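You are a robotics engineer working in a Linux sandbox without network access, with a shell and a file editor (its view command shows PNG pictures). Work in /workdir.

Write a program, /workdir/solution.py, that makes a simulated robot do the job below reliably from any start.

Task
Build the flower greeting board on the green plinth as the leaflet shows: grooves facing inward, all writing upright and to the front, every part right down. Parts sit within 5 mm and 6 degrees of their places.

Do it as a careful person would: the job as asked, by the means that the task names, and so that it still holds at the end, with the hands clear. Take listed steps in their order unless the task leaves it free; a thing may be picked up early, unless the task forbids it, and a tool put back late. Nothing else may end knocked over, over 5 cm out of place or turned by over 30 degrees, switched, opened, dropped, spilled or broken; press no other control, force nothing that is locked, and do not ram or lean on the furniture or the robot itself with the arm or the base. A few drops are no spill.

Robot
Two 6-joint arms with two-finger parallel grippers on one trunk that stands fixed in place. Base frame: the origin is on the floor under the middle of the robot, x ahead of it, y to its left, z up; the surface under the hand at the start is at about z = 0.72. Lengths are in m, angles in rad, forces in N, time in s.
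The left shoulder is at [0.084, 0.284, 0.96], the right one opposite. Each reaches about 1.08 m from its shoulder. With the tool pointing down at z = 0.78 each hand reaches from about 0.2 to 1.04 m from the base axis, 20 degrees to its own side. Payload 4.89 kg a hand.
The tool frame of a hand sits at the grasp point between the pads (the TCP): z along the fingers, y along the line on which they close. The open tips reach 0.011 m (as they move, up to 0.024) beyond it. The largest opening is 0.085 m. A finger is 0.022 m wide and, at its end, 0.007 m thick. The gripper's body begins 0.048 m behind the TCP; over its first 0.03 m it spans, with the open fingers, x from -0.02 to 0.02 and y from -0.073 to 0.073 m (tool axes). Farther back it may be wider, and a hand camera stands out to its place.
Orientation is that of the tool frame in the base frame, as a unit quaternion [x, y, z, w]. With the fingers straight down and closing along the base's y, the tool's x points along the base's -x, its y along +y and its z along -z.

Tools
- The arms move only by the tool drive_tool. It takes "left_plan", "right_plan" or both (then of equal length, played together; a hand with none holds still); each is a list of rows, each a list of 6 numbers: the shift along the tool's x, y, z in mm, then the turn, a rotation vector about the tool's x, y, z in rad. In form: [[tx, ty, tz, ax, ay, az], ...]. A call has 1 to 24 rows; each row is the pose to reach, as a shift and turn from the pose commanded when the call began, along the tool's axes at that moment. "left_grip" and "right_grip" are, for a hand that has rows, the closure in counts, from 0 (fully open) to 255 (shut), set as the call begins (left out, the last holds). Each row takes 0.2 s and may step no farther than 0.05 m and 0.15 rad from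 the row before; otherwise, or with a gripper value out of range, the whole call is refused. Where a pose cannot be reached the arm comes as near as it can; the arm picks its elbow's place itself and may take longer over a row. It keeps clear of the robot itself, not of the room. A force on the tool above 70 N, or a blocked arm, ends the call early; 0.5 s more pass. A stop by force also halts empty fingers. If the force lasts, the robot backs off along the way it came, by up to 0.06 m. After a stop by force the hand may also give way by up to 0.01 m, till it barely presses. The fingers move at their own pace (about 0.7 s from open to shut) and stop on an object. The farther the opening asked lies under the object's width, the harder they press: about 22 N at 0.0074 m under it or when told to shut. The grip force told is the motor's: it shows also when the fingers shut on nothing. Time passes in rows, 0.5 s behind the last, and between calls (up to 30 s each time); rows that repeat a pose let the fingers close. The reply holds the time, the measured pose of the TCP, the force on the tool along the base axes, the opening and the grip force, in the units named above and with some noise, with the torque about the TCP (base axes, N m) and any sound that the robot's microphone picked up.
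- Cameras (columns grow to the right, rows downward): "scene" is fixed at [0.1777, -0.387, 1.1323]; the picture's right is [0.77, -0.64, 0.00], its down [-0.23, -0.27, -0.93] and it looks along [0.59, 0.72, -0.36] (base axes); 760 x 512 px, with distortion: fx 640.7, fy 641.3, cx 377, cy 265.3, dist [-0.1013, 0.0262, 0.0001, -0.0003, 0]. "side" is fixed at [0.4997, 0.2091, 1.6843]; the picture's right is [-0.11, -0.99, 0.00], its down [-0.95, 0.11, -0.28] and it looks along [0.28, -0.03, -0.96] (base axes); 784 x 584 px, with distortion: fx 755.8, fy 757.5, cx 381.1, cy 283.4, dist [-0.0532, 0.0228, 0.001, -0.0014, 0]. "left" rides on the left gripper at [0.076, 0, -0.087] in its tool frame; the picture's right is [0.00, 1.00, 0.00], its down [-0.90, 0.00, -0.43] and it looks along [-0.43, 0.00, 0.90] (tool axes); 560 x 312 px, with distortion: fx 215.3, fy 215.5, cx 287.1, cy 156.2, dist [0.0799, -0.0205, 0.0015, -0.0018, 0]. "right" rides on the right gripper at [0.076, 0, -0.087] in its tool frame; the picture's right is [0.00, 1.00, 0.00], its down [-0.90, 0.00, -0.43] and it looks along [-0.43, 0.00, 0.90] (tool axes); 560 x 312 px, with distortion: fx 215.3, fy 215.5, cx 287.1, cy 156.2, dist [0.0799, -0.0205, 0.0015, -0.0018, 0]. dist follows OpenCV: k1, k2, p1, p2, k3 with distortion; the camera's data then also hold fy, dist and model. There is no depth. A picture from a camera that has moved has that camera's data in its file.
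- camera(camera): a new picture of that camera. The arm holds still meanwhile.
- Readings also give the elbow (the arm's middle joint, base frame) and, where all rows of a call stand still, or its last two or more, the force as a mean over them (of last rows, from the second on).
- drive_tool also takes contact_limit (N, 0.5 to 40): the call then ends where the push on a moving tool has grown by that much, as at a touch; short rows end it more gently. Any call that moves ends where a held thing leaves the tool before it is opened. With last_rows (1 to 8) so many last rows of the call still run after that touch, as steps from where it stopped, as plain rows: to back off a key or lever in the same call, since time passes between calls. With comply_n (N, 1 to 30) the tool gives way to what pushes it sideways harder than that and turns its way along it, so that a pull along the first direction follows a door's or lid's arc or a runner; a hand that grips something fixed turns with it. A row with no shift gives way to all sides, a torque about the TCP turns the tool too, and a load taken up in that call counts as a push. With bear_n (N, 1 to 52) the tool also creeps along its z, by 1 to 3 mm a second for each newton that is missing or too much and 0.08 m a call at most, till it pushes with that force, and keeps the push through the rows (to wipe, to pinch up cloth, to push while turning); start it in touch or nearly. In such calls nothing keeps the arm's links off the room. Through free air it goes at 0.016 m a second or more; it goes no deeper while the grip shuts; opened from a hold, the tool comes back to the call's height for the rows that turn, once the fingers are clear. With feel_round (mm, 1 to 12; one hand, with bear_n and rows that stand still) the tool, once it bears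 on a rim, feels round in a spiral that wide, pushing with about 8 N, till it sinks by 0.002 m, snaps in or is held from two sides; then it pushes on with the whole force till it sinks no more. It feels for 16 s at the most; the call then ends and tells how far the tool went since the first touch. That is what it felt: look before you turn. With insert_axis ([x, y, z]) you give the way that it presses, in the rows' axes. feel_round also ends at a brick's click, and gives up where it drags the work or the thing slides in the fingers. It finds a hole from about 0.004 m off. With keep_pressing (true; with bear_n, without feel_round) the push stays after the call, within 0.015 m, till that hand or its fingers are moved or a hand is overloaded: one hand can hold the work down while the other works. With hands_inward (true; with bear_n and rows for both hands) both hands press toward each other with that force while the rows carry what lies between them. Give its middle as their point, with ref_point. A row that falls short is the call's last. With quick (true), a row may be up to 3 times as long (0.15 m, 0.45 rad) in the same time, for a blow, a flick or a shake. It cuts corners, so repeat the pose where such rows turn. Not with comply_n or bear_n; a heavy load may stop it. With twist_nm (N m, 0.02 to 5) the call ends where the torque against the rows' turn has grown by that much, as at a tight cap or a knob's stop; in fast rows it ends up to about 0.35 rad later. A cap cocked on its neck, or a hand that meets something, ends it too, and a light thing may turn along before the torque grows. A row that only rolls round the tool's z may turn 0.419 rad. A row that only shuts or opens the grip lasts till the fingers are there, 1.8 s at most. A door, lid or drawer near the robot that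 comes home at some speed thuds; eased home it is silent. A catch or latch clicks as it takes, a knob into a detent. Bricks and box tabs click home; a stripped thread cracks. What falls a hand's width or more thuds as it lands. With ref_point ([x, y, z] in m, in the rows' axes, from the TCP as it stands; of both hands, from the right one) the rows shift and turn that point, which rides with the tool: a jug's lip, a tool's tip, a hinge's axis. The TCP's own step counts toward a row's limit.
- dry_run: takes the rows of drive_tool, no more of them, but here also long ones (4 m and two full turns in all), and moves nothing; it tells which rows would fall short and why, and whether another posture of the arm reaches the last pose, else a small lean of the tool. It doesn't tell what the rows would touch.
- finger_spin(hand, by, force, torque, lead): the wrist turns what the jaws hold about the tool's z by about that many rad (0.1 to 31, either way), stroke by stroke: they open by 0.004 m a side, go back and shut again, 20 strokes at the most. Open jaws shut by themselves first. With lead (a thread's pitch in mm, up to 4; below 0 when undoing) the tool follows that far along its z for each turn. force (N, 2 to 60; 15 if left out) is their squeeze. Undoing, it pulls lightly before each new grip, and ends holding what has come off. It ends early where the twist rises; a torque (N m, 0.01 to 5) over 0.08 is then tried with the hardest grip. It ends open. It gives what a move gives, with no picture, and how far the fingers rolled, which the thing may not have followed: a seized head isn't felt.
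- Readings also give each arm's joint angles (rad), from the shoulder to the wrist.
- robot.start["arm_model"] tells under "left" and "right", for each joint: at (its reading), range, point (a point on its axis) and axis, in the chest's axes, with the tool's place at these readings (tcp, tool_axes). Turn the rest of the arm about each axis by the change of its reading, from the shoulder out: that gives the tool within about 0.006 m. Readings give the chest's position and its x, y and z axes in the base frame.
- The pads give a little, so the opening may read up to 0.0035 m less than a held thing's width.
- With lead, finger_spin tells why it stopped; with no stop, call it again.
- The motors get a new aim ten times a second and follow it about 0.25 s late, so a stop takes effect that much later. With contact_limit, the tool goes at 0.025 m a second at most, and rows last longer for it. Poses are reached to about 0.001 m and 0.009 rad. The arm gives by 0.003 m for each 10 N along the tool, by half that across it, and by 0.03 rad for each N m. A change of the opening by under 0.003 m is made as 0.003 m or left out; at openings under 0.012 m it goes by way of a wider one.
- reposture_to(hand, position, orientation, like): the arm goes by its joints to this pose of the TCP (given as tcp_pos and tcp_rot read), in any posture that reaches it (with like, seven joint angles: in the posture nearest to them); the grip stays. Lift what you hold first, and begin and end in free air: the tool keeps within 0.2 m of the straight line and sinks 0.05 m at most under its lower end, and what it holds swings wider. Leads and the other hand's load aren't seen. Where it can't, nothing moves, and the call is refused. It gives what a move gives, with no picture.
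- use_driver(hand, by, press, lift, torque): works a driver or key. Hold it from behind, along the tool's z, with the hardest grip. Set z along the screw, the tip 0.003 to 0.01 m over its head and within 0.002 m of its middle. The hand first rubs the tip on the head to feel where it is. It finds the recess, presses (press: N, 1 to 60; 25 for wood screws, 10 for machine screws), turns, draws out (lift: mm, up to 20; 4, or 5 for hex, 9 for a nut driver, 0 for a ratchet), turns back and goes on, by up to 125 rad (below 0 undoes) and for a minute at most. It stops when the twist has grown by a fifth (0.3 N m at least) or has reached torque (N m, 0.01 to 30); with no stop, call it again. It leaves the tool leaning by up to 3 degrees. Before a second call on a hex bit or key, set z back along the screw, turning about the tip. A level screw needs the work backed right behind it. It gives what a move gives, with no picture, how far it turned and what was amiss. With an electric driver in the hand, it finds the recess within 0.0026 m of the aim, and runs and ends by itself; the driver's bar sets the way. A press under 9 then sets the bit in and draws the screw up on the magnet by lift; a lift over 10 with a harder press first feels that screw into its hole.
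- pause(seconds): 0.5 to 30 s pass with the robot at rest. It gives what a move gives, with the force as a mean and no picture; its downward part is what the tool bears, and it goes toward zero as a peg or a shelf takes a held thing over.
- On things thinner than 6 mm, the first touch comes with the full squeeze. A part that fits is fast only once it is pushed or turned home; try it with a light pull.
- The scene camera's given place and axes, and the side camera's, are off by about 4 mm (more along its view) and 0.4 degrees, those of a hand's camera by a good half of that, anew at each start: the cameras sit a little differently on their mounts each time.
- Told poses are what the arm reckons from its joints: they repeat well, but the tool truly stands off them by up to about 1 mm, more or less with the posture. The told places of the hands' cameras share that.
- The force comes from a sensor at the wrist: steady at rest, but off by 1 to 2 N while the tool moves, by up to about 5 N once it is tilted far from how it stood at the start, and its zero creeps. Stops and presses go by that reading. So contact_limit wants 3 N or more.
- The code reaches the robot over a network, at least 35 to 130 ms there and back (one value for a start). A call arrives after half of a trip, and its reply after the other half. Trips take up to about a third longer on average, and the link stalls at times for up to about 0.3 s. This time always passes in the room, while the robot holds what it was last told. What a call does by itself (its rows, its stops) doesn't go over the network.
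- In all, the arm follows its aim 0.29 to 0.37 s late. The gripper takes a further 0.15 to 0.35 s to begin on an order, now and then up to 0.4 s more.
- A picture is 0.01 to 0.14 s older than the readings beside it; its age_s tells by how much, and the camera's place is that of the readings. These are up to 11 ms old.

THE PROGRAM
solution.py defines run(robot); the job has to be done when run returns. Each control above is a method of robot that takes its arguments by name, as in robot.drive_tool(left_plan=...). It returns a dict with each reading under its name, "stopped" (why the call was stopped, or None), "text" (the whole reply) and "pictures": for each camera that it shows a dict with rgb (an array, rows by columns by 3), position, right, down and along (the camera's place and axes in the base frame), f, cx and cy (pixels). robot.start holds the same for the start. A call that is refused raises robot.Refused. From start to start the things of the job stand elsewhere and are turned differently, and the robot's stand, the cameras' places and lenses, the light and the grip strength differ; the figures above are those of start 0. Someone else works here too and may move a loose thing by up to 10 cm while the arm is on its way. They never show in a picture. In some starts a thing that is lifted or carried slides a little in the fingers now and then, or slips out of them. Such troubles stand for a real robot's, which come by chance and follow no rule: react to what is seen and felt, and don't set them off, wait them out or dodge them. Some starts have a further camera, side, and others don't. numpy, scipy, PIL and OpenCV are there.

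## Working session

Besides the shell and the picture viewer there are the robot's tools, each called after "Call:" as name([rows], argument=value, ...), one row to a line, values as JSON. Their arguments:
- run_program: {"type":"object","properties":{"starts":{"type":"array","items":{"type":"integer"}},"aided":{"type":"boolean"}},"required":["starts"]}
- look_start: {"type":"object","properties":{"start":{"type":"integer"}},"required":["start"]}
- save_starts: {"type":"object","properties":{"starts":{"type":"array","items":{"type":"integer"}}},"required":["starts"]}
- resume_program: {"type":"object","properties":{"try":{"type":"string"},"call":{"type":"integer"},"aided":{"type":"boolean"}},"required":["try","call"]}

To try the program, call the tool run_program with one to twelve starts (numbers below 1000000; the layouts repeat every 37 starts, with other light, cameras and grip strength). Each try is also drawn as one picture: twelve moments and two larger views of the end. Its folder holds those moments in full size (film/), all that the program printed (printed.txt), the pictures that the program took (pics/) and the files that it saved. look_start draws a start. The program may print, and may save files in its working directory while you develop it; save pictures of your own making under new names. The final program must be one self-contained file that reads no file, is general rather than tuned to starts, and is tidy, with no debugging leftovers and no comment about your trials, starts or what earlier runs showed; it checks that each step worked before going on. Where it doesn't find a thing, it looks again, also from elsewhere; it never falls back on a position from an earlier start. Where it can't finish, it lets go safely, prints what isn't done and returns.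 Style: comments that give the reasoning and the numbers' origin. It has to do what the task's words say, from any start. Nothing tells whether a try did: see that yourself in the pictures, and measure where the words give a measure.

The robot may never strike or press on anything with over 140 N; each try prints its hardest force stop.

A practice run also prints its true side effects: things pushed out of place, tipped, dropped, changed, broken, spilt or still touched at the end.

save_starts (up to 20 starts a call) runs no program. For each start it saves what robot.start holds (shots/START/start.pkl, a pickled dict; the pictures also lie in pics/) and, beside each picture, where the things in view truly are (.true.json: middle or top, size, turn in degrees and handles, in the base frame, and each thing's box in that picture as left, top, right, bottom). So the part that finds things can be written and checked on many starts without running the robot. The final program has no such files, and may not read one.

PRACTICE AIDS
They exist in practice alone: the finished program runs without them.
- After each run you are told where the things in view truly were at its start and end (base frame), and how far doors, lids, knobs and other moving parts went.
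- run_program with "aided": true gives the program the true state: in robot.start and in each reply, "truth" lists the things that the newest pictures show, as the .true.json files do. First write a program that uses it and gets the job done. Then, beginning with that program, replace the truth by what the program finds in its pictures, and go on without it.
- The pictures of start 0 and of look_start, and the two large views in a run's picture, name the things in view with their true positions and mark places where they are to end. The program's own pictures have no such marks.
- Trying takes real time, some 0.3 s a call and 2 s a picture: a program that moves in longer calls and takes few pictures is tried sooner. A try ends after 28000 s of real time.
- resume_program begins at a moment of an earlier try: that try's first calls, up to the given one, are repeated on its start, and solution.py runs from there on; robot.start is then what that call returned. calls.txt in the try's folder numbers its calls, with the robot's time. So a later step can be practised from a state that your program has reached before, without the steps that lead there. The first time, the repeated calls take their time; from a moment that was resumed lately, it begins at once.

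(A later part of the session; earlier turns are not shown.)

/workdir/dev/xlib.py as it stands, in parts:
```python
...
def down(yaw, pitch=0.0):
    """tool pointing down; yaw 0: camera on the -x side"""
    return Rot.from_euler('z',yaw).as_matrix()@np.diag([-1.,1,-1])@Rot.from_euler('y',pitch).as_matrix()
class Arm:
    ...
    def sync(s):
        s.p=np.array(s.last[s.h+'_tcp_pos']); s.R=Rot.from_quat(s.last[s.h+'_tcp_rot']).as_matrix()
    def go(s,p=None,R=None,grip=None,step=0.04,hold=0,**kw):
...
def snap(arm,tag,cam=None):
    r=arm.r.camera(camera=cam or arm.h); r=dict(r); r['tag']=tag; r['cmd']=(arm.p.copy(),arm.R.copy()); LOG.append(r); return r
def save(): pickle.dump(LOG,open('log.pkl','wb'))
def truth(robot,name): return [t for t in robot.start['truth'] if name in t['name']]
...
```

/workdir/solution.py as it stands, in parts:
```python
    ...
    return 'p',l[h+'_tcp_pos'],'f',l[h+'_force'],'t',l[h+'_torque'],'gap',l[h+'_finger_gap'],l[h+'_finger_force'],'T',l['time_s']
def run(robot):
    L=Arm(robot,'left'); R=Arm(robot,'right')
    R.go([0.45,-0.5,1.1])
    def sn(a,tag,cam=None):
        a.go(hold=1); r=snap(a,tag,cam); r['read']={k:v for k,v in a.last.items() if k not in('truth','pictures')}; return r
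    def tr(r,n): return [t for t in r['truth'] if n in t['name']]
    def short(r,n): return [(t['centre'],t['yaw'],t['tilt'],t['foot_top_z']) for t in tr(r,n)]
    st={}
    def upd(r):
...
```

View /workdir/v.png

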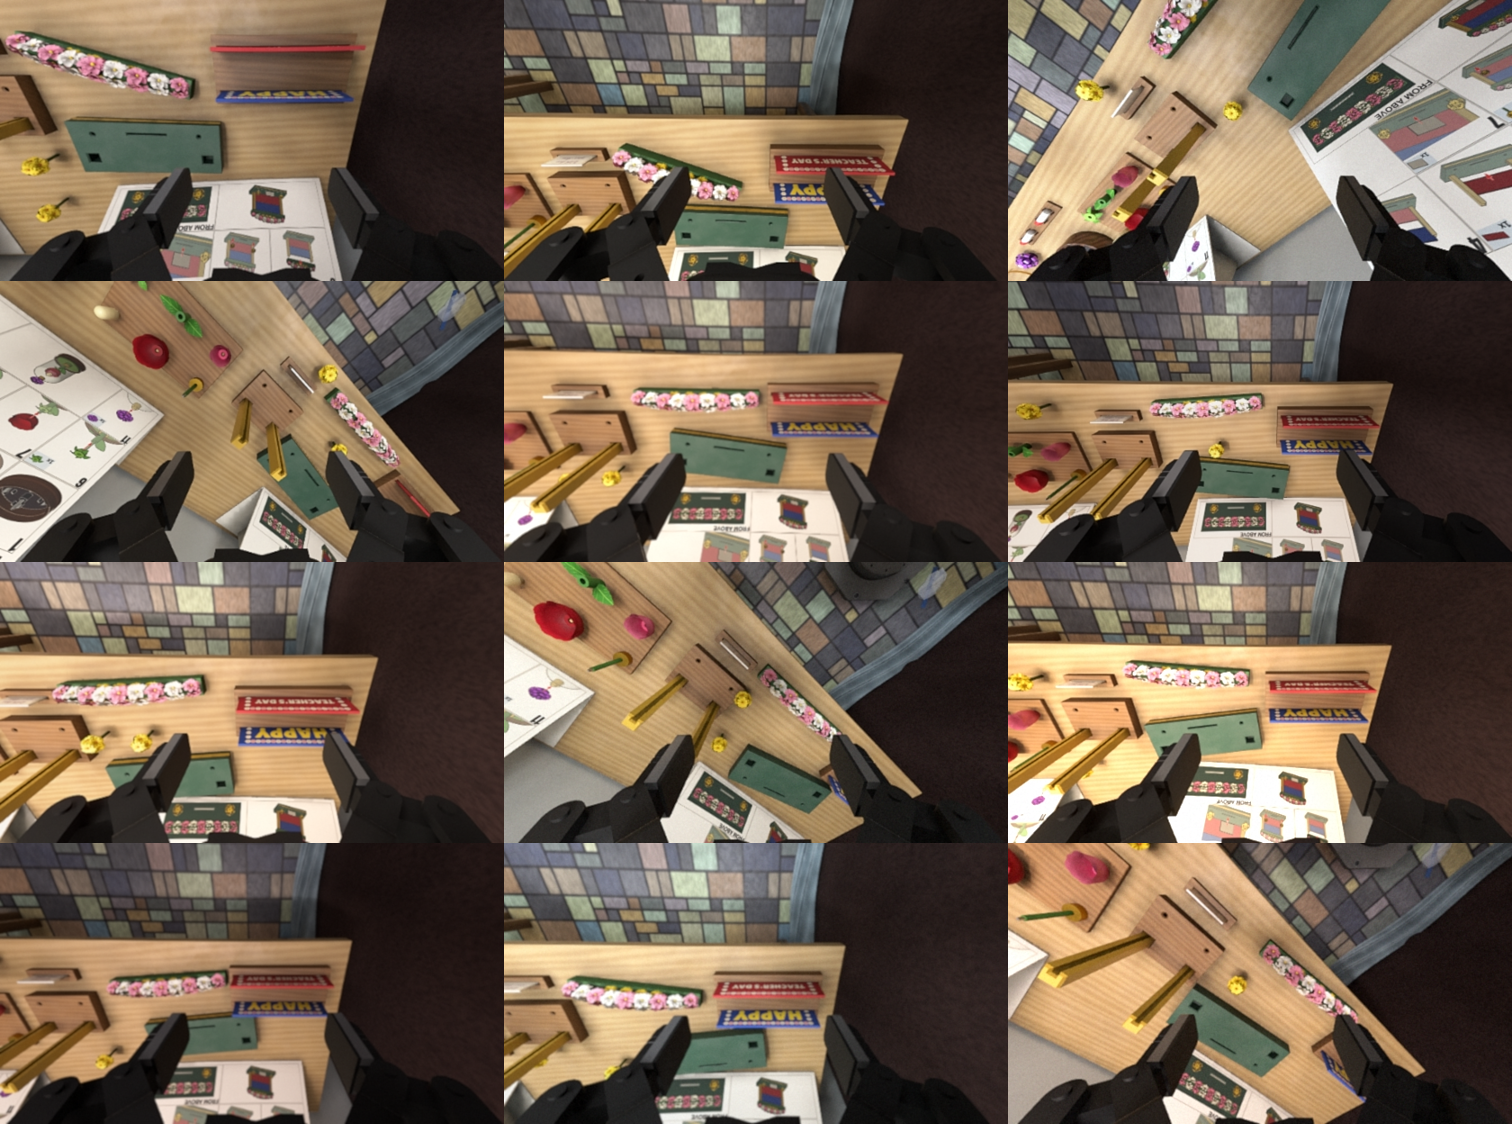

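```bash
cd /workdir; cat >> dev/xlib.py <<'E'
def wrap(a): return (a+np.pi)%(2*np.pi)-np.pi
def heading(h,p):
    b=np.array([0.06,0.42 if h=='left' else -0.42]); d=np.array(p[:2])-b
    return np.arctan2(d[1],d[0])+np.arcsin(0.134/np.linalg.norm(d))*(1 if h=='left' else -1)
def yawof(R): return np.arctan2(-R[1,0],-R[0,0])
def fly(a,p,yaw,pitch=0,**kw):
    """turn the way round that keeps the last joint in range"""
    y0=heading(a.h,a.p)+wrap(yawof(a.R)-heading(a.h,a.p)); y1=heading(a.h,p)+wrap(yaw-heading(a.h,p))
    if abs(y1-y0)>2.5: a.go((a.p+np.array(p))/2,down((y0+y1)/2,pitch))
    return a.go(p,down(yaw,pitch),**kw)
E
cat dev/xlib.py > solution.py; cat >> solution.py <<'E'
def run(robot):
    A={h:Arm(robot,h) for h in('left','right')}; L=A['left']; R=A['right']
    def sn(a,tag,cam=None):
        a.go(hold=1); r=snap(a,tag,cam); r['read']={k:v for k,v in a.last.items() if k not in('truth','pictures')}; return r
    def tr(r,n): return [t for t in r['truth'] if n in t['name']]
    red=truth(robot,'red lett')[0]; b=np.radians(red['yaw']+90); B=Rot.from_euler('z',b).as_matrix(); o=np.array([*red['centre'][:2],0])
    W=lambda x,y,z:o+B@[x,y,z]
    for a in A.values(): a.go([a.p[0],a.p[1],1.1])
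    fly(L,[0.5,0.25,1.15],0,-0.1); fly(R,[0.5,-0.35,1.15],-0.3,-0.1); sn(L,'high'); sn(R,'high')
    h='right' if b<-0.3 else 'left'; a=A[h]; other=A['left' if h=='right' else 'right']
    fly(other,[0.35,0.3 if h=='right' else -0.45,1.15],0)
    for y in (0,-0.2,-0.4):
        for x,pt in ((0.13,0.1),):
            fly(a,W(x,y,1.03),b,pt); sn(a,'bench')
    for y in (-0.45,-0.1):
        fly(a,W(0.03,y,1.0),b,-0.25); sn(a,'bench')
    st={}
    def upd(r):
        t=tr(r,'plinth')
        if t: st['c']=np.array(t[0]['centre']); st['a']=np.radians(t[0]['yaw'])
    def P(x,y,z):
        a=st['a']; return np.array([st['c'][0]+x*np.cos(a)-y*np.sin(a),st['c'][1]+x*np.sin(a)+y*np.cos(a),z])
    upd(robot.start)
    out=[]
    def rel(n,tag):
        r=a.last; p=np.array(r[h+'_tcp_pos']); ts=tr(r,n)
        if not ts: return
        t=min(ts,key=lambda t:np.linalg.norm(t['centre']-p)); d=np.round(a.R.T@(t['centre']-p)*1000)
        out.append((tag,d,t['tilt'],r[h+'_finger_gap'],r['stopped'],t))
        return r[h+'_finger_gap']>0.002
    def carry(n,p,yaw,grip,p2,yaw2,zend):
        out.clear()
        fly(a,[p[0],p[1],1.08],yaw,grip=grip); a.go([p[0],p[1],p[2]+0.05]); r=sn(a,n+'_pre')
        if n=='crown':
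            t=tr(r,n)[0]; p=[*t['centre'][:2],p[2]]; yaw=yaw+wrap(2*(np.radians(t['yaw'])-yaw))/2; a.go([p[0],p[1],0.82],down(yaw))
        a.go(p); a.go(grip=255,hold=4); rel(n,'grip')
        ok=True
        for tag,f in (('lift',lambda:a.go(a.p+[0,0,0.04],step=0.01)),('up',lambda:a.go([p[0],p[1],1.08])),('over',lambda:fly(a,P(*p2[:2],1.08),st['a']+yaw2)),('hover',lambda:a.go(P(*p2))),('look',lambda:upd(sn(a,n+'_over')))):
            f()
            if not rel(n,tag): ok=False; break
        dev=max(np.abs(o[1]-out[0][1]).max() for o in out); tl=max(o[2] for o in out)
        if ok and dev<=2 and tl<=1:
            a.go(P(*p2),down(st['a']+yaw2)); q=a.p.copy(); q[2]=zend-0.002; a.go(q,step=0.005,contact_limit=8); rel(n,'in'); a.go(grip=grip,hold=3); a.sync(); a.go(a.p+[0,0,0.05]); a.sync(); r=sn(a,n+'_in'); a.go([a.p[0],a.p[1],1.08],down(st['a']+yaw2))
            print(n,'ok',out[-1][1:3],round(q[2]+0.002,3),out[-1][5]['centre'][2],'plinth',st['c'][:2]); return True
        print(n,'TROUBLE'); 
        for o_ in out: print('   ',o_[:5],o_[5]['centre'],o_[5]['yaw'])
        if not ok: print(a.last['text'][:300].split('left_tcp')[0]); a.go(grip=0,hold=3); r=sn(a,n+'_lost'); print([t for t in tr(r,n)])
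        return False
    def near(y): return y if abs(wrap(y-b))<1.7 else y+np.pi
    rev=abs(wrap(st['a']+np.pi/2-b))>2
    for t,side in zip(truth(robot,'post'),(-1,1)):
        if not carry('post',[*t['centre'][:2],0.891],b,130,(side*0.1,0.02,0.925),np.pi/2-side*np.pi/2,0.891): return save()
    for n,z in (('red lett',0.808),('blue lett',0.874)):
        if not carry(n,[*truth(robot,n)[0]['centre'][:2],0.786],b+np.pi/2,180,(0,0.02,0.97),np.pi,z): return save()
    t=truth(robot,'crown')[0]
    carry('crown',[*t['centre'][:2],0.747],near(np.radians(t['yaw'])),80,(0,0.02,0.935),np.pi,0.910)
    save()
E
sed -i 's/^def run(robot):/def run(robot):\n    LOG.clear()/' solution.py
```

```text
(no output)
```

Call:
run_program(starts=[1,2,4,6,9,14,16,21,23,24,29,35], aided=true)

```text
start 1: the program ran to its end; ended at 45 s after 34 calls; force stops 0; side effects: none; picture: runs/006_start1/film.png
truly, at the start (base frame, m): green plinth middle [0.833, 0.124, 0.734], turned -92.0 degrees; red lettered panel middle [0.668, 0.355, 0.759], turned -90.0 degrees; blue lettered panel middle [0.732, 0.355, 0.759], turned -90.0 degrees; gold grooved post middle [0.785, -0.065, 0.812], turned -180.0 degrees; yellow posy middle [0.856, -0.063, 0.748], turned -177.0 degrees; gold grooved post middle [0.785, -0.145, 0.812], turned -180.0 degrees; yellow posy middle [0.963, -0.087, 0.748], turned 89.0 degrees; pink flower crown middle [0.697, 0.096, 0.751], turned -105.0 degrees; white name card middle [0.67, -0.105, 0.745], turned -90.0 degrees; narrow pink petal cup middle [0.745, -0.242, 0.749], turned -90.0 degrees; sleeve with two leaves middle [0.745, -0.325, 0.747], turned -90.0 degrees; flower board leaflet middle [1.018, 0.24, 0.853], turned -88.0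 degrees; stem with a brass nut middle [0.827, -0.242, 0.772], turned -90.0 degrees; wide red petal cup middle [0.827, -0.33, 0.747], turned -90.0 degrees; pale green calyx middle [0.745, -0.412, 0.738], turned -90.0 degrees; cream light bud middle [0.827, -0.41, 0.752], turned -90.0 degrees
truly, at the end (base frame, m): green plinth middle [0.833, 0.124, 0.734], turned -92.0 degrees; red lettered panel middle [0.668, 0.355, 0.759], turned -90.0 degrees; blue lettered panel middle [0.732, 0.355, 0.759], turned -90.0 degrees; gold grooved post middle [0.785, -0.065, 0.812], turned -180.0 degrees; yellow posy middle [0.856, -0.063, 0.748], turned -177.0 degrees; gold grooved post middle [0.785, -0.145, 0.812], turned -180.0 degrees; yellow posy middle [0.963, -0.087, 0.748], turned 89.0 degrees; pink flower crown middle [0.697, 0.096, 0.751], turned -105.0 degrees; white name card middle [0.67, -0.105, 0.745], turned -90.0 degrees; narrow pink petal cup middle [0.745, -0.242, 0.749], turned -90.0 degrees; stem with a brass nut middle [0.827, -0.242, 0.772], turned -90.0 degrees; flower board leaflet middle [1.018, 0.24, 0.853], turned -88.0 degrees; sleeve with two leaves middle [0.745, -0.325, 0.747], turned -90.0 degrees; wide red petal cup middle [0.827, -0.33, 0.747], turned -90.0 degrees; cream light bud middle [0.827, -0.41, 0.752], turned -90.0 degrees; pale green calyx middle [0.745, -0.412, 0.738], turned -90.0 degrees
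post TROUBLE
    ('grip', array([ -1., -56.,  78.]), 0, 0.0, None) [0.785, -0.065, 0.812] -180.0
    ('lift', array([ -1., -56., 118.]), 0, 0.0, None) [0.785, -0.065, 0.812] -180.0
time_s: 41.2

[{'name': 'gold grooved post', 'centre': [0.785, -0.065, 0.812], 'size': [0.018, 0.018, 0.173], 'yaw': -180.0, 'tilt': 0, 'foot_top_z': [0.726, 0.899]}, {'name': 'gold grooved post', 'centre': [0.785, -0.145, 0.812], 'size': [0.018, 0.018, 0.173], 'yaw': -180.0, 'tilt': 0, 'foot_top_z': [0.726, 0.899]}]

start 2: the program ran to its end; ended at 73 s after 53 calls; force stops 0; side effects: none; picture: runs/006_start2/film.png
truly, at the start (base frame, m): green plinth middle [0.814, 0.177, 0.734], turned -88.0 degrees; red lettered panel middle [0.618, 0.355, 0.759], turned -90.0 degrees; blue lettered panel middle [0.682, 0.355, 0.759], turned -90.0 degrees; gold grooved post middle [0.735, -0.065, 0.812], turned -180.0 degrees; yellow posy middle [0.832, -0.145, 0.748], turned 97.0 degrees; gold grooved post middle [0.735, -0.145, 0.812], turned -180.0 degrees; yellow posy middle [0.791, -0.029, 0.748], turned 90.0 degrees; pink flower crown middle [0.664, 0.085, 0.751], turned -102.0 degrees; white name card middle [0.62, -0.105, 0.745], turned -90.0 degrees; narrow pink petal cup middle [0.695, -0.242, 0.749], turned -90.0 degrees; sleeve with two leaves middle [0.695, -0.325, 0.747], turned -90.0 degrees; flower board leaflet middle [0.989, 0.27, 0.853], turned -88.0 degrees; stem with a brass nut middle [0.777, -0.242, 0.772], turned -90.0 degrees; wide red petal cup middle [0.777, -0.33, 0.747], turned -90.0 degrees; pale green calyx middle [0.695, -0.412, 0.738], turned -90.0 degrees
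truly, at the end (base frame, m): green plinth middle [0.814, 0.177, 0.734], turned -88.0 degrees; red lettered panel middle [0.618, 0.355, 0.759], turned -90.0 degrees; blue lettered panel middle [0.682, 0.355, 0.759], turned -90.0 degrees; gold grooved post middle [0.831, 0.278, 0.812], turned -88.0 degrees; yellow posy middle [0.832, -0.145, 0.748], turned 97.0 degrees; gold grooved post middle [0.735, -0.145, 0.812], turned -180.0 degrees; yellow posy middle [0.791, -0.029, 0.748], turned 90.0 degrees; pink flower crown middle [0.664, 0.085, 0.751], turned -102.0 degrees; white name card middle [0.62, -0.105, 0.745], turned -90.0 degrees; stem with a brass nut middle [0.777, -0.242, 0.772], turned -90.0 degrees; narrow pink petal cup middle [0.695, -0.242, 0.749], turned -90.0 degrees; sleeve with two leaves middle [0.695, -0.325, 0.747], turned -90.0 degrees; wide red petal cup middle [0.777, -0.33, 0.747], turned -90.0 degrees; cream light bud middle [0.777, -0.41, 0.752], turned -90.0 degrees; pale green calyx middle [0.695, -0.412, 0.738], turned -90.0 degrees; flower board leaflet middle [0.989, 0.27, 0.853], turned -88.0 degrees
post ok (array([-0., -0., 78.]), 0) 0.891 0.813 plinth [0.814 0.177]
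post TROUBLE
    ('grip', array([ 17., -81.,  79.]), 0, 0.0, None) [0.735, -0.145, 0.812] -180.0
    ('lift', array([ 17., -81., 119.]), 0, 0.0, None) [0.735, -0.145, 0.812] -180.0
time_s: 69.5

[{'name': 'gold grooved post', 'centre': [0.831, 0.278, 0.812], 'size': [0.018, 0.018, 0.173], 'yaw': -88.0, 'tilt': 0, 'foot_top_z': [0.726, 0.899]}, {'name': 'gold grooved post', 'centre': [0.735, -0.145, 0.812], 'size': [0.018, 0.018, 0.173], 'yaw': -180.0, 'tilt': 0, 'foot_top_z': [0.726, 0.899]}]

start 4: the program ran to its end; ended at 47 s after 36 calls; force stops 0; side effects: fb post1 is still touched; picture: runs/006_start4/film.png
truly, at the start (base frame, m): green plinth middle [0.856, 0.216, 0.734], turned -94.0 degrees; red lettered panel middle [0.668, 0.405, 0.759], turned -90.0 degrees; blue lettered panel middle [0.732, 0.405, 0.759], turned -90.0 degrees; gold grooved post middle [0.785, -0.015, 0.812], turned -180.0 degrees; yellow posy middle [0.898, 0.022, 0.748], turned -16.0 degrees; gold grooved post middle [0.785, -0.095, 0.812], turned -180.0 degrees; yellow posy middle [0.835, -0.008, 0.748], turned 162.0 degrees; pink flower crown middle [0.709, 0.129, 0.751], turned -113.0 degrees; white name card middle [0.67, -0.055, 0.745], turned -90.0 degrees; narrow pink petal cup middle [0.745, -0.192, 0.749], turned -90.0 degrees; sleeve with two leaves middle [0.745, -0.275, 0.747], turned -90.0 degrees; stem with a brass nut middle [0.827, -0.192, 0.772], turned -90.0 degrees; wide red petal cup middle [0.827, -0.28, 0.747], turned -90.0 degrees; pale green calyx middle [0.745, -0.362, 0.738], turned -90.0 degrees; cream light bud middle [0.827, -0.36, 0.752], turned -90.0 degrees; white battery with a red end middle [0.67, -0.445, 0.733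], turned -90.0 degrees
truly, at the end (base frame, m): green plinth middle [0.856, 0.216, 0.734], turned -94.0 degrees; red lettered panel middle [0.668, 0.405, 0.759], turned -90.0 degrees; blue lettered panel middle [0.732, 0.405, 0.759], turned -90.0 degrees; gold grooved post middle [0.883, 0.323, 0.846], turned -94.0 degrees; yellow posy middle [0.898, 0.022, 0.748], turned -16.0 degrees; gold grooved post middle [0.785, -0.095, 0.812], turned -180.0 degrees; yellow posy middle [0.835, -0.008, 0.748], turned 162.0 degrees; pink flower crown middle [0.709, 0.129, 0.751], turned -113.0 degrees; white name card middle [0.67, -0.055, 0.745], turned -90.0 degrees; flower board leaflet middle [1.03, 0.281, 0.853], turned -89.0 degrees
post TROUBLE
    ('grip', array([-1., -3., 77.]), 3, 0.0182, None) [0.785, -0.011, 0.813] -180.0
    ('lift', array([-1., -1., 77.]), 1, 0.0179, None) [0.785, -0.007, 0.853] -180.0
    ('up', array([-1., -1., 77.]), 1, 0.0179, None) [0.784, -0.007, 1.002] -180.0
    ('over', array([-0., -0., 77.]), 1, 0.0179, None) [0.882, 0.324, 1.002] -94.0
    ('hover', array([ 0., -1., 78.]), 1, 0.0179, None) [0.883, 0.323, 0.846] -94.0
    ('look', array([ 0., -1., 78.]), 1, 0.0179, None) [0.883, 0.323, 0.846] -94.0

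start 6: the program ran to its end; ended at 114 s after 75 calls; force stops 0; side effects: fb lower is still touched; picture: runs/006_start6/film.png
truly, at the start (base frame, m): green plinth middle [0.454, 0.648, 0.734], turned -36.0 degrees; red lettered panel middle [0.221, 0.653, 0.759], turned -45.0 degrees; blue lettered panel middle [0.267, 0.698, 0.759], turned -45.0 degrees; gold grooved post middle [0.601, 0.438, 0.812], turned -135.0 degrees; yellow posy middle [0.528, 0.285, 0.748], turned 79.0 degrees; gold grooved post middle [0.658, 0.382, 0.812], turned -135.0 degrees; yellow posy middle [0.561, 0.509, 0.748], turned 43.0 degrees; pink flower crown middle [0.389, 0.48, 0.751], turned -48.0 degrees; white name card middle [0.548, 0.329, 0.745], turned -45.0 degrees; flower board leaflet middle [0.544, 0.833, 0.853], turned -48.0 degrees; sleeve with two leaves middle [0.757, 0.226, 0.747], turned -45.0 degrees; narrow pink petal cup middle [0.698, 0.285, 0.749], turned -45.0 degrees; pale green calyx middle [0.818, 0.165, 0.738], turned -45.0 degrees; white battery with a red end middle [0.824, 0.053, 0.733], turned -45.0 degrees; stem with a brass nut middle [0.756, 0.343, 0.772], turned -45.0 degrees; wide red petal cup middle [0.818, 0.281, 0.747], turned -45.0 degrees
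truly, at the end (base frame, m): green plinth middle [0.454, 0.648, 0.734], turned -36.0 degrees; red lettered panel middle [0.465, 0.665, 0.94], turned -36.0 degrees; blue lettered panel middle [0.267, 0.698, 0.759], turned -45.0 degrees; gold grooved post middle [0.384, 0.723, 0.812], turned -36.0 degrees; yellow posy middle [0.528, 0.285, 0.748], turned 79.0 degrees; gold grooved post middle [0.546, 0.605, 0.812], turned 144.0 degrees; yellow posy middle [0.561, 0.509, 0.748], turned 43.0 degrees; pink flower crown middle [0.389, 0.48, 0.751], turned -48.0 degrees; white name card middle [0.548, 0.329, 0.745], turned -45.0 degrees; flower board leaflet middle [0.544, 0.833, 0.853], turned -48.0 degrees
stopped stopped in row 8 (left hand): the force on the tool changed by as much as was asked; the commanded pose now lies on the row's line, as far along as the tool got
post ok (array([-1.,  0., 78.]), 0) 0.891 0.813 plinth [0.454 0.648]
stopped stopped in row 8 (left hand): the force on the tool changed by as much as was asked; the commanded pose now lies on the row's line, as far along as the tool got
post ok (array([-1., -0., 79.]), 0) 0.891 0.813 plinth [0.454 0.648]
red lett TROUBLE
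    ('grip', array([-0.,  0., 27.]), 0, 0.0048, None) [0.221, 0.652, 0.759] -45.0
    ('lift', array([-1.,  0., 28.]), 0, 0.0048, None) [0.22, 0.652, 0.799] -45.0
    ('up', array([-1.,  0., 28.]), 0, 0.0048, None) [0.22, 0.653, 1.053] -45.0
    ('over', array([-0.,  0., 27.]), 0, 0.0048, None) [0.465, 0.664, 1.053] -36.0
    ('hover', array([-1.,  0., 30.]), 0, 0.0048, None) [0.465, 0.665, 0.94] -36.0
    ('look', array([-1., -0., 30.]), 0, 0.0048, None) [0.465, 0.665, 0.94] -36.0

start 9: the program ran to its end; ended at 40 s after 34 calls; force stops 0; side effects: none; picture: runs/006_start9/film.png
truly, at the start (base frame, m): green plinth middle [0.842, -0.274, 0.734], turned -144.0 degrees; red lettered panel middle [0.9, 0.027, 0.759], turned -135.0 degrees; blue lettered panel middle [0.945, -0.019, 0.759], turned -135.0 degrees; gold grooved post middle [0.686, -0.353, 0.812], turned 135.0 degrees; yellow posy middle [0.565, -0.254, 0.748], turned 171.0 degrees; gold grooved post middle [0.629, -0.41, 0.812], turned 135.0 degrees; yellow posy middle [0.737, -0.202, 0.748], turned 85.0 degrees; pink flower crown middle [0.694, -0.147, 0.751], turned -135.0 degrees; white name card middle [0.576, -0.3, 0.745], turned -135.0 degrees; narrow pink petal cup middle [0.533, -0.45, 0.749], turned -135.0 degrees; stem with a brass nut middle [0.591, -0.508, 0.772], turned -135.0 degrees; sleeve with two leaves middle [0.474, -0.509, 0.747], turned -135.0 degrees; wide red petal cup middle [0.528, -0.57, 0.747], turned -135.0 degrees; pale green calyx middle [0.412, -0.571, 0.738], turned -135.0 degrees; cream light bud middle [0.472, -0.627, 0.752], turned -135.0 degrees; white battery with a red end middle [0.301, -0.576, 0.733], turned -135.0 degrees
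truly, at the end (base frame, m): green plinth middle [0.842, -0.274, 0.734], turned -144.0 degrees; red lettered panel middle [0.9, 0.027, 0.759], turned -135.0 degrees; blue lettered panel middle [0.945, -0.019, 0.759], turned -135.0 degrees; gold grooved post middle [0.686, -0.353, 0.812], turned 135.0 degrees; yellow posy middle [0.565, -0.254, 0.748], turned 171.0 degrees; gold grooved post middle [0.629, -0.41, 0.812], turned 135.0 degrees; yellow posy middle [0.737, -0.202, 0.748], turned 85.0 degrees; pink flower crown middle [0.694, -0.147, 0.751], turned -135.0 degrees; white name card middle [0.576, -0.3, 0.745], turned -135.0 degrees; stem with a brass nut middle [0.591, -0.508, 0.772], turned -135.0 degrees; narrow pink petal cup middle [0.533, -0.45, 0.749], turned -135.0 degrees; wide red petal cup middle [0.528, -0.57, 0.747], turned -135.0 degrees; sleeve with two leaves middle [0.474, -0.509, 0.747], turned -135.0 degrees; cream light bud middle [0.472, -0.627, 0.752], turned -135.0 degrees; pale green calyx middle [0.412, -0.571, 0.738], turned -135.0 degrees; rose lamp leaflet middle [0.583, -0.808, 0.853], turned -135.0 degrees
post TROUBLE
    ('grip', array([ 22.,  61., 104.]), 0, 0.0, None) [0.629, -0.41, 0.812] 135.0
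    ('lift', array([ 20.,  63., 144.]), 0, 0.0, None) [0.629, -0.41, 0.812] 135.0
time_s: 36.4

[{'name': 'gold grooved post', 'centre': [0.686, -0.353, 0.812], 'size': [0.018, 0.018, 0.173], 'yaw': 135.0, 'tilt': 0, 'foot_top_z': [0.726, 0.899]}, {'name': 'gold grooved post', 'centre': [0.629, -0.41, 0.812], 'size': [0.018, 0.018, 0.173], 'yaw': 135.0, 'tilt': 0, 'foot_top_z': [0.726, 0.899]}]

start 14: the program ran to its end; ended at 65 s after 53 calls; force stops 0; side effects: none; picture: runs/006_start14/film.png
truly, at the start (base frame, m): green plinth middle [0.77, 0.164, 0.734], turned -99.0 degrees; red lettered panel middle [0.618, 0.355, 0.759], turned -90.0 degrees; blue lettered panel middle [0.682, 0.355, 0.759], turned -90.0 degrees; gold grooved post middle [0.735, -0.065, 0.812], turned -180.0 degrees; yellow posy middle [0.803, -0.083, 0.748], turned 57.0 degrees; gold grooved post middle [0.735, -0.145, 0.812], turned -180.0 degrees; yellow posy middle [0.809, -0.171, 0.748], turned -100.0 degrees; pink flower crown middle [0.629, 0.116, 0.751], turned -90.0 degrees; white name card middle [0.62, -0.105, 0.745], turned -90.0 degrees; narrow pink petal cup middle [0.695, -0.242, 0.749], turned -90.0 degrees; sleeve with two leaves middle [0.695, -0.325, 0.747], turned -90.0 degrees; stem with a brass nut middle [0.777, -0.242, 0.772], turned -90.0 degrees; wide red petal cup middle [0.777, -0.33, 0.747], turned -90.0 degrees; pale green calyx middle [0.695, -0.412, 0.738], turned -90.0 degrees; cream light bud middle [0.777, -0.41, 0.752], turned -90.0 degrees; white battery with a red end middle [0.62, -0.495, 0.733], turned -90.0 degrees
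truly, at the end (base frame, m): green plinth middle [0.77, 0.164, 0.734], turned -99.0 degrees; red lettered panel middle [0.618, 0.355, 0.759], turned -90.0 degrees; blue lettered panel middle [0.682, 0.355, 0.759], turned -90.0 degrees; gold grooved post middle [0.806, 0.259, 0.812], turned -99.0 degrees; yellow posy middle [0.803, -0.083, 0.748], turned 57.0 degrees; gold grooved post middle [0.735, -0.145, 0.812], turned -180.0 degrees; yellow posy middle [0.809, -0.171, 0.748], turned -100.0 degrees; pink flower crown middle [0.629, 0.116, 0.751], turned -90.0 degrees; white name card middle [0.62, -0.105, 0.745], turned -90.0 degrees; stem with a brass nut middle [0.777, -0.242, 0.772], turned -90.0 degrees; narrow pink petal cup middle [0.695, -0.242, 0.749], turned -90.0 degrees; sleeve with two leaves middle [0.695, -0.325, 0.747], turned -90.0 degrees; wide red petal cup middle [0.777, -0.33, 0.747], turned -90.0 degrees; flower board leaflet middle [0.97, 0.212, 0.853], turned -92.0 degrees; cream light bud middle [0.777, -0.41, 0.752], turned -90.0 degrees; pale green calyx middle [0.695, -0.412, 0.738], turned -90.0 degrees
post ok (array([ 0.,  0., 78.]), 0) 0.891 0.813 plinth [0.77  0.164]
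post TROUBLE
    ('grip', array([ 10., -71.,  78.]), 0, 0.0, None) [0.735, -0.145, 0.812] -180.0
    ('lift', array([ 10., -71., 119.]), 0, 0.0, None) [0.735, -0.145, 0.812] -180.0
time_s: 61.2

[{'name': 'gold grooved post', 'centre': [0.806, 0.259, 0.812], 'size': [0.018, 0.018, 0.173], 'yaw': -99.0, 'tilt': 0, 'foot_top_z': [0.726, 0.899]}, {'name': 'gold grooved post', 'centre': [0.735, -0.145, 0.812], 'size': [0.018, 0.018, 0.173], 'yaw': -180.0, 'tilt': 0, 'foot_top_z': [0.726, 0.899]}]

start 16: the program ran to its end; ended at 67 s after 53 calls; force stops 0; side effects: none; picture: runs/006_start16/film.png
truly, at the start (base frame, m): green plinth middle [0.8, 0.153, 0.734], turned -97.0 degrees; red lettered panel middle [0.618, 0.355, 0.759], turned -90.0 degrees; blue lettered panel middle [0.682, 0.355, 0.759], turned -90.0 degrees; gold grooved post middle [0.735, -0.065, 0.812], turned -180.0 degrees; yellow posy middle [0.696, 0.109, 0.748], turned 18.0 degrees; gold grooved post middle [0.735, -0.145, 0.812], turned -180.0 degrees; yellow posy middle [0.596, -0.242, 0.748], turned 118.0 degrees; pink flower crown middle [0.591, 0.097, 0.751], turned -86.0 degrees; white name card middle [0.62, -0.105, 0.745], turned -90.0 degrees; narrow pink petal cup middle [0.695, -0.242, 0.749], turned -90.0 degrees; sleeve with two leaves middle [0.695, -0.325, 0.747], turned -90.0 degrees; stem with a brass nut middle [0.777, -0.242, 0.772], turned -90.0 degrees; wide red petal cup middle [0.777, -0.33, 0.747], turned -90.0 degrees; pale green calyx middle [0.695, -0.412, 0.738], turned -90.0 degrees; cream light bud middle [0.777, -0.41, 0.752], turned -90.0 degrees; white battery with a red end middle [0.62, -0.495, 0.733], turned -90.0 degrees
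truly, at the end (base frame, m): green plinth middle [0.8, 0.153, 0.734], turned -97.0 degrees; red lettered panel middle [0.618, 0.355, 0.759], turned -90.0 degrees; blue lettered panel middle [0.682, 0.355, 0.759], turned -90.0 degrees; gold grooved post middle [0.832, 0.25, 0.812], turned -97.0 degrees; yellow posy middle [0.696, 0.109, 0.748], turned 18.0 degrees; gold grooved post middle [0.735, -0.145, 0.812], turned -180.0 degrees; yellow posy middle [0.596, -0.242, 0.748], turned 118.0 degrees; pink flower crown middle [0.591, 0.097, 0.751], turned -86.0 degrees; white name card middle [0.62, -0.105, 0.745], turned -90.0 degrees; stem with a brass nut middle [0.777, -0.242, 0.772], turned -90.0 degrees; narrow pink petal cup middle [0.695, -0.242, 0.749], turned -90.0 degrees; sleeve with two leaves middle [0.695, -0.325, 0.747], turned -90.0 degrees; wide red petal cup middle [0.777, -0.33, 0.747], turned -90.0 degrees; flower board leaflet middle [0.978, 0.24, 0.853], turned -90.0 degrees; cream light bud middle [0.777, -0.41, 0.752], turned -90.0 degrees; pale green calyx middle [0.695, -0.412, 0.738], turned -90.0 degrees
post ok (array([-0., -0., 78.]), 0) 0.891 0.813 plinth [0.8   0.153]
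post TROUBLE
    ('grip', array([ 24., -91.,  78.]), 0, 0.0, None) [0.735, -0.145, 0.812] -180.0
    ('lift', array([ 23., -91., 118.]), 0, 0.0, None) [0.735, -0.145, 0.812] -180.0
time_s: 63.0

[{'name': 'gold grooved post', 'centre': [0.832, 0.25, 0.812], 'size': [0.018, 0.018, 0.173], 'yaw': -97.0, 'tilt': 0, 'foot_top_z': [0.726, 0.899]}, {'name': 'gold grooved post', 'centre': [0.735, -0.145, 0.812], 'size': [0.018, 0.018, 0.173], 'yaw': -180.0, 'tilt': 0, 'foot_top_z': [0.726, 0.899]}]

start 21: the program ran to its end; ended at 72 s after 55 calls; force stops 0; side effects: fb post2 is still touched; picture: runs/006_start21/film.png
truly, at the start (base frame, m): green plinth middle [0.81, 0.161, 0.734], turned -86.0 degrees; red lettered panel middle [0.618, 0.405, 0.759], turned -90.0 degrees; blue lettered panel middle [0.682, 0.405, 0.759], turned -90.0 degrees; gold grooved post middle [0.735, -0.015, 0.812], turned -180.0 degrees; yellow posy middle [0.7, 0.044, 0.748], turned -164.0 degrees; gold grooved post middle [0.735, -0.095, 0.812], turned -180.0 degrees; yellow posy middle [0.699, 0.129, 0.748], turned -123.0 degrees; pink flower crown middle [0.602, 0.128, 0.751], turned -87.0 degrees; white name card middle [0.62, -0.055, 0.745], turned -90.0 degrees; narrow pink petal cup middle [0.695, -0.192, 0.749], turned -90.0 degrees; sleeve with two leaves middle [0.695, -0.275, 0.747], turned -90.0 degrees; stem with a brass nut middle [0.777, -0.192, 0.772], turned -90.0 degrees; pale green calyx middle [0.695, -0.362, 0.738], turned -90.0 degrees; wide red petal cup middle [0.777, -0.28, 0.747], turned -90.0 degrees; cream light bud middle [0.777, -0.36, 0.752], turned -90.0 degrees; white battery with a red end middle [0.62, -0.445, 0.733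], turned -90.0 degrees
truly, at the end (base frame, m): green plinth middle [0.81, 0.161, 0.734], turned -86.0 degrees; red lettered panel middle [0.618, 0.405, 0.759], turned -90.0 degrees; blue lettered panel middle [0.682, 0.405, 0.759], turned -90.0 degrees; gold grooved post middle [0.823, 0.262, 0.813], turned -86.0 degrees; yellow posy middle [0.7, 0.044, 0.748], turned -164.0 degrees; gold grooved post middle [0.831, 0.081, 0.846], turned 97.0 degrees; yellow posy middle [0.699, 0.129, 0.748], turned -123.0 degrees; pink flower crown middle [0.602, 0.128, 0.751], turned -87.0 degrees; white name card middle [0.62, -0.055, 0.745], turned -90.0 degrees; flower board leaflet middle [0.986, 0.316, 0.853], turned -91.0 degrees; stem with a brass nut middle [0.777, -0.192, 0.772], turned -90.0 degrees; narrow pink petal cup middle [0.695, -0.192, 0.749], turned -90.0 degrees; wide red petal cup middle [0.777, -0.28, 0.747], turned -90.0 degrees; sleeve with two leaves middle [0.695, -0.275, 0.747], turned -90.0 degrees
post ok (array([-1., -0., 78.]), 0) 0.891 0.813 plinth [0.81  0.161]
post TROUBLE
    ('grip', array([ 3., -4., 76.]), 3, 0.0193, None) [0.735, -0.091, 0.813] -179.0
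    ('lift', array([ 4., -0., 77.]), 1, 0.018, None) [0.734, -0.085, 0.853] -177.0
    ('up', array([ 3., -0., 77.]), 1, 0.018, None) [0.734, -0.085, 1.001] -177.0
    ('over', array([ 4., -0., 77.]), 0, 0.018, None) [0.831, 0.081, 1.001] 97.0
    ('hover', array([ 4., -0., 77.]), 0, 0.018, None) [0.831, 0.081, 0.847] 97.0
    ('look', array([ 3., -1., 77.]), 0, 0.018, None) [0.831, 0.081, 0.846] 97.0

start 23: the program ran to its end; ended at 181 s after 124 calls; force stops 0; side effects: none; picture: runs/006_start23/film.png
truly, at the start (base frame, m): green plinth middle [0.656, -0.453, 0.734], turned 59.0 degrees; red lettered panel middle [0.653, -0.221, 0.759], turned -135.0 degrees; blue lettered panel middle [0.698, -0.266, 0.759], turned -135.0 degrees; gold grooved post middle [0.439, -0.601, 0.812], turned 135.0 degrees; yellow posy middle [0.415, -0.537, 0.748], turned 114.0 degrees; gold grooved post middle [0.382, -0.657, 0.812], turned 135.0 degrees; yellow posy middle [0.522, -0.593, 0.748], turned 177.0 degrees; pink flower crown middle [0.444, -0.413, 0.751], turned -133.0 degrees; white name card middle [0.329, -0.548, 0.745], turned -135.0 degrees; narrow pink petal cup middle [0.285, -0.698, 0.749], turned -135.0 degrees; stem with a brass nut middle [0.343, -0.756, 0.772], turned -135.0 degrees; sleeve with two leaves middle [0.227, -0.757, 0.747], turned -135.0 degrees; wide red petal cup middle [0.281, -0.818, 0.747], turned -135.0 degrees
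truly, at the end (base frame, m): green plinth middle [0.656, -0.453, 0.734], turned 59.0 degrees; red lettered panel middle [0.639, -0.443, 0.781], turned 59.0 degrees; blue lettered panel middle [0.638, -0.443, 0.847], turned 59.0 degrees; gold grooved post middle [0.587, -0.528, 0.812], turned 59.0 degrees; yellow posy middle [0.415, -0.537, 0.748], turned 114.0 degrees; gold grooved post middle [0.69, -0.357, 0.812], turned -121.0 degrees; yellow posy middle [0.522, -0.593, 0.748], turned 177.0 degrees; pink flower crown middle [0.639, -0.443, 0.914], turned -121.0 degrees; white name card middle [0.329, -0.548, 0.745], turned -135.0 degrees; flower board leaflet middle [0.819, -0.581, 0.853], turned -136.0 degrees
stopped stopped in row 3 (left hand): the arm was blocked; the commanded pose is now the measured one
stopped stopped in row 2 (left hand): the arm was blocked; the commanded pose is now the measured one
post ok (array([-2., -0., 78.]), 1) 0.891 0.813 plinth [ 0.656 -0.453]
post ok (array([-1.,  1., 79.]), 0) 0.891 0.813 plinth [ 0.656 -0.453]
stopped stopped in row 9 (right hand): the force on the tool changed by as much as was asked; the commanded pose now lies on the row's line, as far along as the tool got
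red lett ok (array([-1.,  0., 27.]), 0) 0.808 0.781 plinth [ 0.656 -0.453]
blue lett ok (array([-1., -0., 27.]), 0) 0.874 0.847 plinth [ 0.656 -0.453]
crown ok (array([-0., -0., -4.]), 0) 0.91 0.914 plinth [ 0.656 -0.453]

start 24: the program ran to its end; ended at 71 s after 55 calls; force stops 0; side effects: fb post2 is still touched; picture: runs/006_start24/film.png
truly, at the start (base frame, m): green plinth middle [0.751, 0.162, 0.734], turned -83.0 degrees; red lettered panel middle [0.618, 0.405, 0.759], turned -90.0 degrees; blue lettered panel middle [0.682, 0.405, 0.759], turned -90.0 degrees; gold grooved post middle [0.735, -0.015, 0.812], turned -180.0 degrees; yellow posy middle [0.831, -0.12, 0.748], turned -93.0 degrees; gold grooved post middle [0.735, -0.095, 0.812], turned -180.0 degrees; yellow posy middle [0.613, -0.149, 0.748], turned -2.0 degrees; pink flower crown middle [0.603, 0.148, 0.751], turned -94.0 degrees; white name card middle [0.62, -0.055, 0.745], turned -90.0 degrees; narrow pink petal cup middle [0.695, -0.192, 0.749], turned -90.0 degrees; sleeve with two leaves middle [0.695, -0.275, 0.747], turned -90.0 degrees; pale green calyx middle [0.695, -0.362, 0.738], turned -90.0 degrees; stem with a brass nut middle [0.777, -0.192, 0.772], turned -90.0 degrees; wide red petal cup middle [0.777, -0.28, 0.747], turned -90.0 degrees; white battery with a red end middle [0.62, -0.445, 0.733], turned -90.0 degrees; cream light bud middle [0.777, -0.36, 0.752], turned -90.0 degrees
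truly, at the end (base frame, m): green plinth middle [0.751, 0.162, 0.734], turned -83.0 degrees; red lettered panel middle [0.618, 0.405, 0.759], turned -90.0 degrees; blue lettered panel middle [0.682, 0.405, 0.759], turned -90.0 degrees; gold grooved post middle [0.759, 0.264, 0.813], turned -83.0 degrees; yellow posy middle [0.831, -0.12, 0.748], turned -93.0 degrees; gold grooved post middle [0.778, 0.073, 0.846], turned 99.0 degrees; yellow posy middle [0.613, -0.149, 0.748], turned -2.0 degrees; pink flower crown middle [0.603, 0.148, 0.751], turned -94.0 degrees; white name card middle [0.62, -0.055, 0.745], turned -90.0 degrees; flower board leaflet middle [0.951, 0.263, 0.853], turned -95.0 degrees; stem with a brass nut middle [0.777, -0.192, 0.772], turned -90.0 degrees; narrow pink petal cup middle [0.695, -0.192, 0.749], turned -90.0 degrees; wide red petal cup middle [0.777, -0.28, 0.747], turned -90.0 degrees; sleeve with two leaves middle [0.695, -0.275, 0.747], turned -90.0 degrees
post ok (array([-0.,  0., 78.]), 0) 0.891 0.813 plinth [0.751 0.162]
post TROUBLE
    ('grip', array([-1., -3., 78.]), 2, 0.0184, None) [0.735, -0.092, 0.813] -179.0
    ('lift', array([-0., -1., 79.]), 1, 0.018, None) [0.735, -0.089, 0.853] -178.0
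    ('up', array([-1., -1., 78.]), 1, 0.018, None) [0.735, -0.088, 1.002] -178.0
    ('over', array([-1.,  0., 79.]), 0, 0.018, None) [0.778, 0.074, 1.001] 99.0
    ('hover', array([-1.,  0., 79.]), 0, 0.018, None) [0.778, 0.073, 0.846] 99.0
    ('look', array([-1.,  0., 79.]), 0, 0.018, None) [0.778, 0.073, 0.846] 99.0

start 29: the program ran to its end; ended at 47 s after 36 calls; force stops 0; side effects: none; picture: runs/006_start29/film.png
truly, at the start (base frame, m): green plinth middle [0.797, 0.325, 0.734], turned 96.0 degrees; red lettered panel middle [0.618, 0.455, 0.759], turned -90.0 degrees; blue lettered panel middle [0.682, 0.455, 0.759], turned -90.0 degrees; gold grooved post middle [0.735, 0.035, 0.812], turned -180.0 degrees; yellow posy middle [0.828, 0.116, 0.748], turned 124.0 degrees; gold grooved post middle [0.735, -0.045, 0.812], turned -180.0 degrees; yellow posy middle [0.782, -0.023, 0.748], turned 47.0 degrees; pink flower crown middle [0.64, 0.201, 0.751], turned -98.0 degrees; white name card middle [0.62, -0.005, 0.745], turned -90.0 degrees; narrow pink petal cup middle [0.695, -0.142, 0.749], turned -90.0 degrees; sleeve with two leaves middle [0.695, -0.225, 0.747], turned -90.0 degrees; stem with a brass nut middle [0.777, -0.142, 0.772], turned -90.0 degrees; wide red petal cup middle [0.777, -0.23, 0.747], turned -90.0 degrees; pale green calyx middle [0.695, -0.312, 0.738], turned -90.0 degrees
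truly, at the end (base frame, m): green plinth middle [0.797, 0.325, 0.734], turned 96.0 degrees; red lettered panel middle [0.618, 0.455, 0.759], turned -90.0 degrees; blue lettered panel middle [0.682, 0.455, 0.759], turned -90.0 degrees; gold grooved post middle [0.764, 0.139, 0.807], turned 133.0 degrees; yellow posy middle [0.828, 0.116, 0.748], turned 124.0 degrees; gold grooved post middle [0.735, -0.045, 0.812], turned -180.0 degrees; yellow posy middle [0.782, -0.023, 0.748], turned 47.0 degrees; pink flower crown middle [0.64, 0.201, 0.751], turned -98.0 degrees; white name card middle [0.62, -0.005, 0.745], turned -90.0 degrees; flower board leaflet middle [0.975, 0.366, 0.853], turned -90.0 degrees
stopped stopped in row 9 (left hand): the held thing left the tool; the commanded pose is now the measured one
post TROUBLE
    ('grip', array([-0.,  0., 78.]), 0, 0.018, None) [0.735, 0.035, 0.813] -180.0
    ('lift', array([-0.,  0., 79.]), 0, 0.018, None) [0.735, 0.035, 0.853] -180.0
    ('up', array([ 0.,  1., 79.]), 0, 0.018, None) [0.735, 0.035, 1.002] -180.0
    ('over', array([-29., -22., 273.]), 2, 0.0, 'stopped in row 9 (left hand): the held thing left the tool; the commanded pose is now the measured one') [0.767, 0.138, 0.807] 133.0
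time_s: 43.1

[{'name': 'gold grooved post', 'centre': [0.764, 0.139, 0.807], 'size': [0.018, 0.018, 0.173], 'yaw': 133.0, 'tilt': 0, 'foot_top_z': [0.72, 0.893]}, {'name': 'gold grooved post', 'centre': [0.735, -0.045, 0.812], 'size': [0.018, 0.018, 0.173], 'yaw': -180.0, 'tilt': 0, 'foot_top_z': [0.726, 0.899]}]

start 35: the program ran to its end; ended at 188 s after 126 calls; force stops 0; side effects: none; picture: runs/006_start35/film.png
truly, at the start (base frame, m): green plinth middle [0.589, -0.532, 0.734], turned 50.0 degrees; red lettered panel middle [0.653, -0.221, 0.759], turned -135.0 degrees; blue lettered panel middle [0.698, -0.266, 0.759], turned -135.0 degrees; gold grooved post middle [0.439, -0.601, 0.812], turned 135.0 degrees; yellow posy middle [0.458, -0.51, 0.748], turned 28.0 degrees; gold grooved post middle [0.382, -0.657, 0.812], turned 135.0 degrees; yellow posy middle [0.246, -0.624, 0.748], turned -43.0 degrees; pink flower crown middle [0.47, -0.371, 0.751], turned 50.0 degrees; white name card middle [0.329, -0.548, 0.745], turned -135.0 degrees; narrow pink petal cup middle [0.285, -0.698, 0.749], turned -135.0 degrees; stem with a brass nut middle [0.343, -0.756, 0.772], turned -135.0 degrees; sleeve with two leaves middle [0.227, -0.757, 0.747], turned -135.0 degrees; wide red petal cup middle [0.281, -0.818, 0.747], turned -135.0 degrees
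truly, at the end (base frame, m): green plinth middle [0.589, -0.532, 0.734], turned 50.0 degrees; red lettered panel middle [0.574, -0.519, 0.781], turned 50.0 degrees; blue lettered panel middle [0.574, -0.519, 0.847], turned 50.0 degrees; gold grooved post middle [0.509, -0.596, 0.813], turned 50.0 degrees; yellow posy middle [0.458, -0.51, 0.748], turned 28.0 degrees; gold grooved post middle [0.638, -0.443, 0.812], turned -130.0 degrees; yellow posy middle [0.246, -0.624, 0.748], turned -43.0 degrees; pink flower crown middle [0.573, -0.519, 0.914], turned -130.0 degrees; white name card middle [0.329, -0.548, 0.745], turned -135.0 degrees; flower board leaflet middle [0.841, -0.56, 0.853], turned -135.0 degrees
stopped stopped in row 7 (left hand): the arm was blocked (forearm on something outside); the commanded pose is now the measured one
stopped stopped in row 8 (right hand): the force on the tool changed by as much as was asked; the commanded pose now lies on the row's line, as far along as the tool got
post ok (array([-1.,  0., 77.]), 0) 0.891 0.813 plinth [ 0.589 -0.532]
post ok (array([-0., -1., 79.]), 0) 0.891 0.812 plinth [ 0.589 -0.532]
stopped stopped in row 9 (right hand): the force on the tool changed by as much as was asked; the commanded pose now lies on the row's line, as far along as the tool got
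red lett ok (array([ 1.,  0., 32.]), 0) 0.808 0.781 plinth [ 0.589 -0.532]
blue lett ok (array([ 1.,  0., 26.]), 0) 0.874 0.847 plinth [ 0.589 -0.532]
crown ok (array([ 1., -0., -5.]), 0) 0.91 0.914 plinth [ 0.589 -0.532]
```

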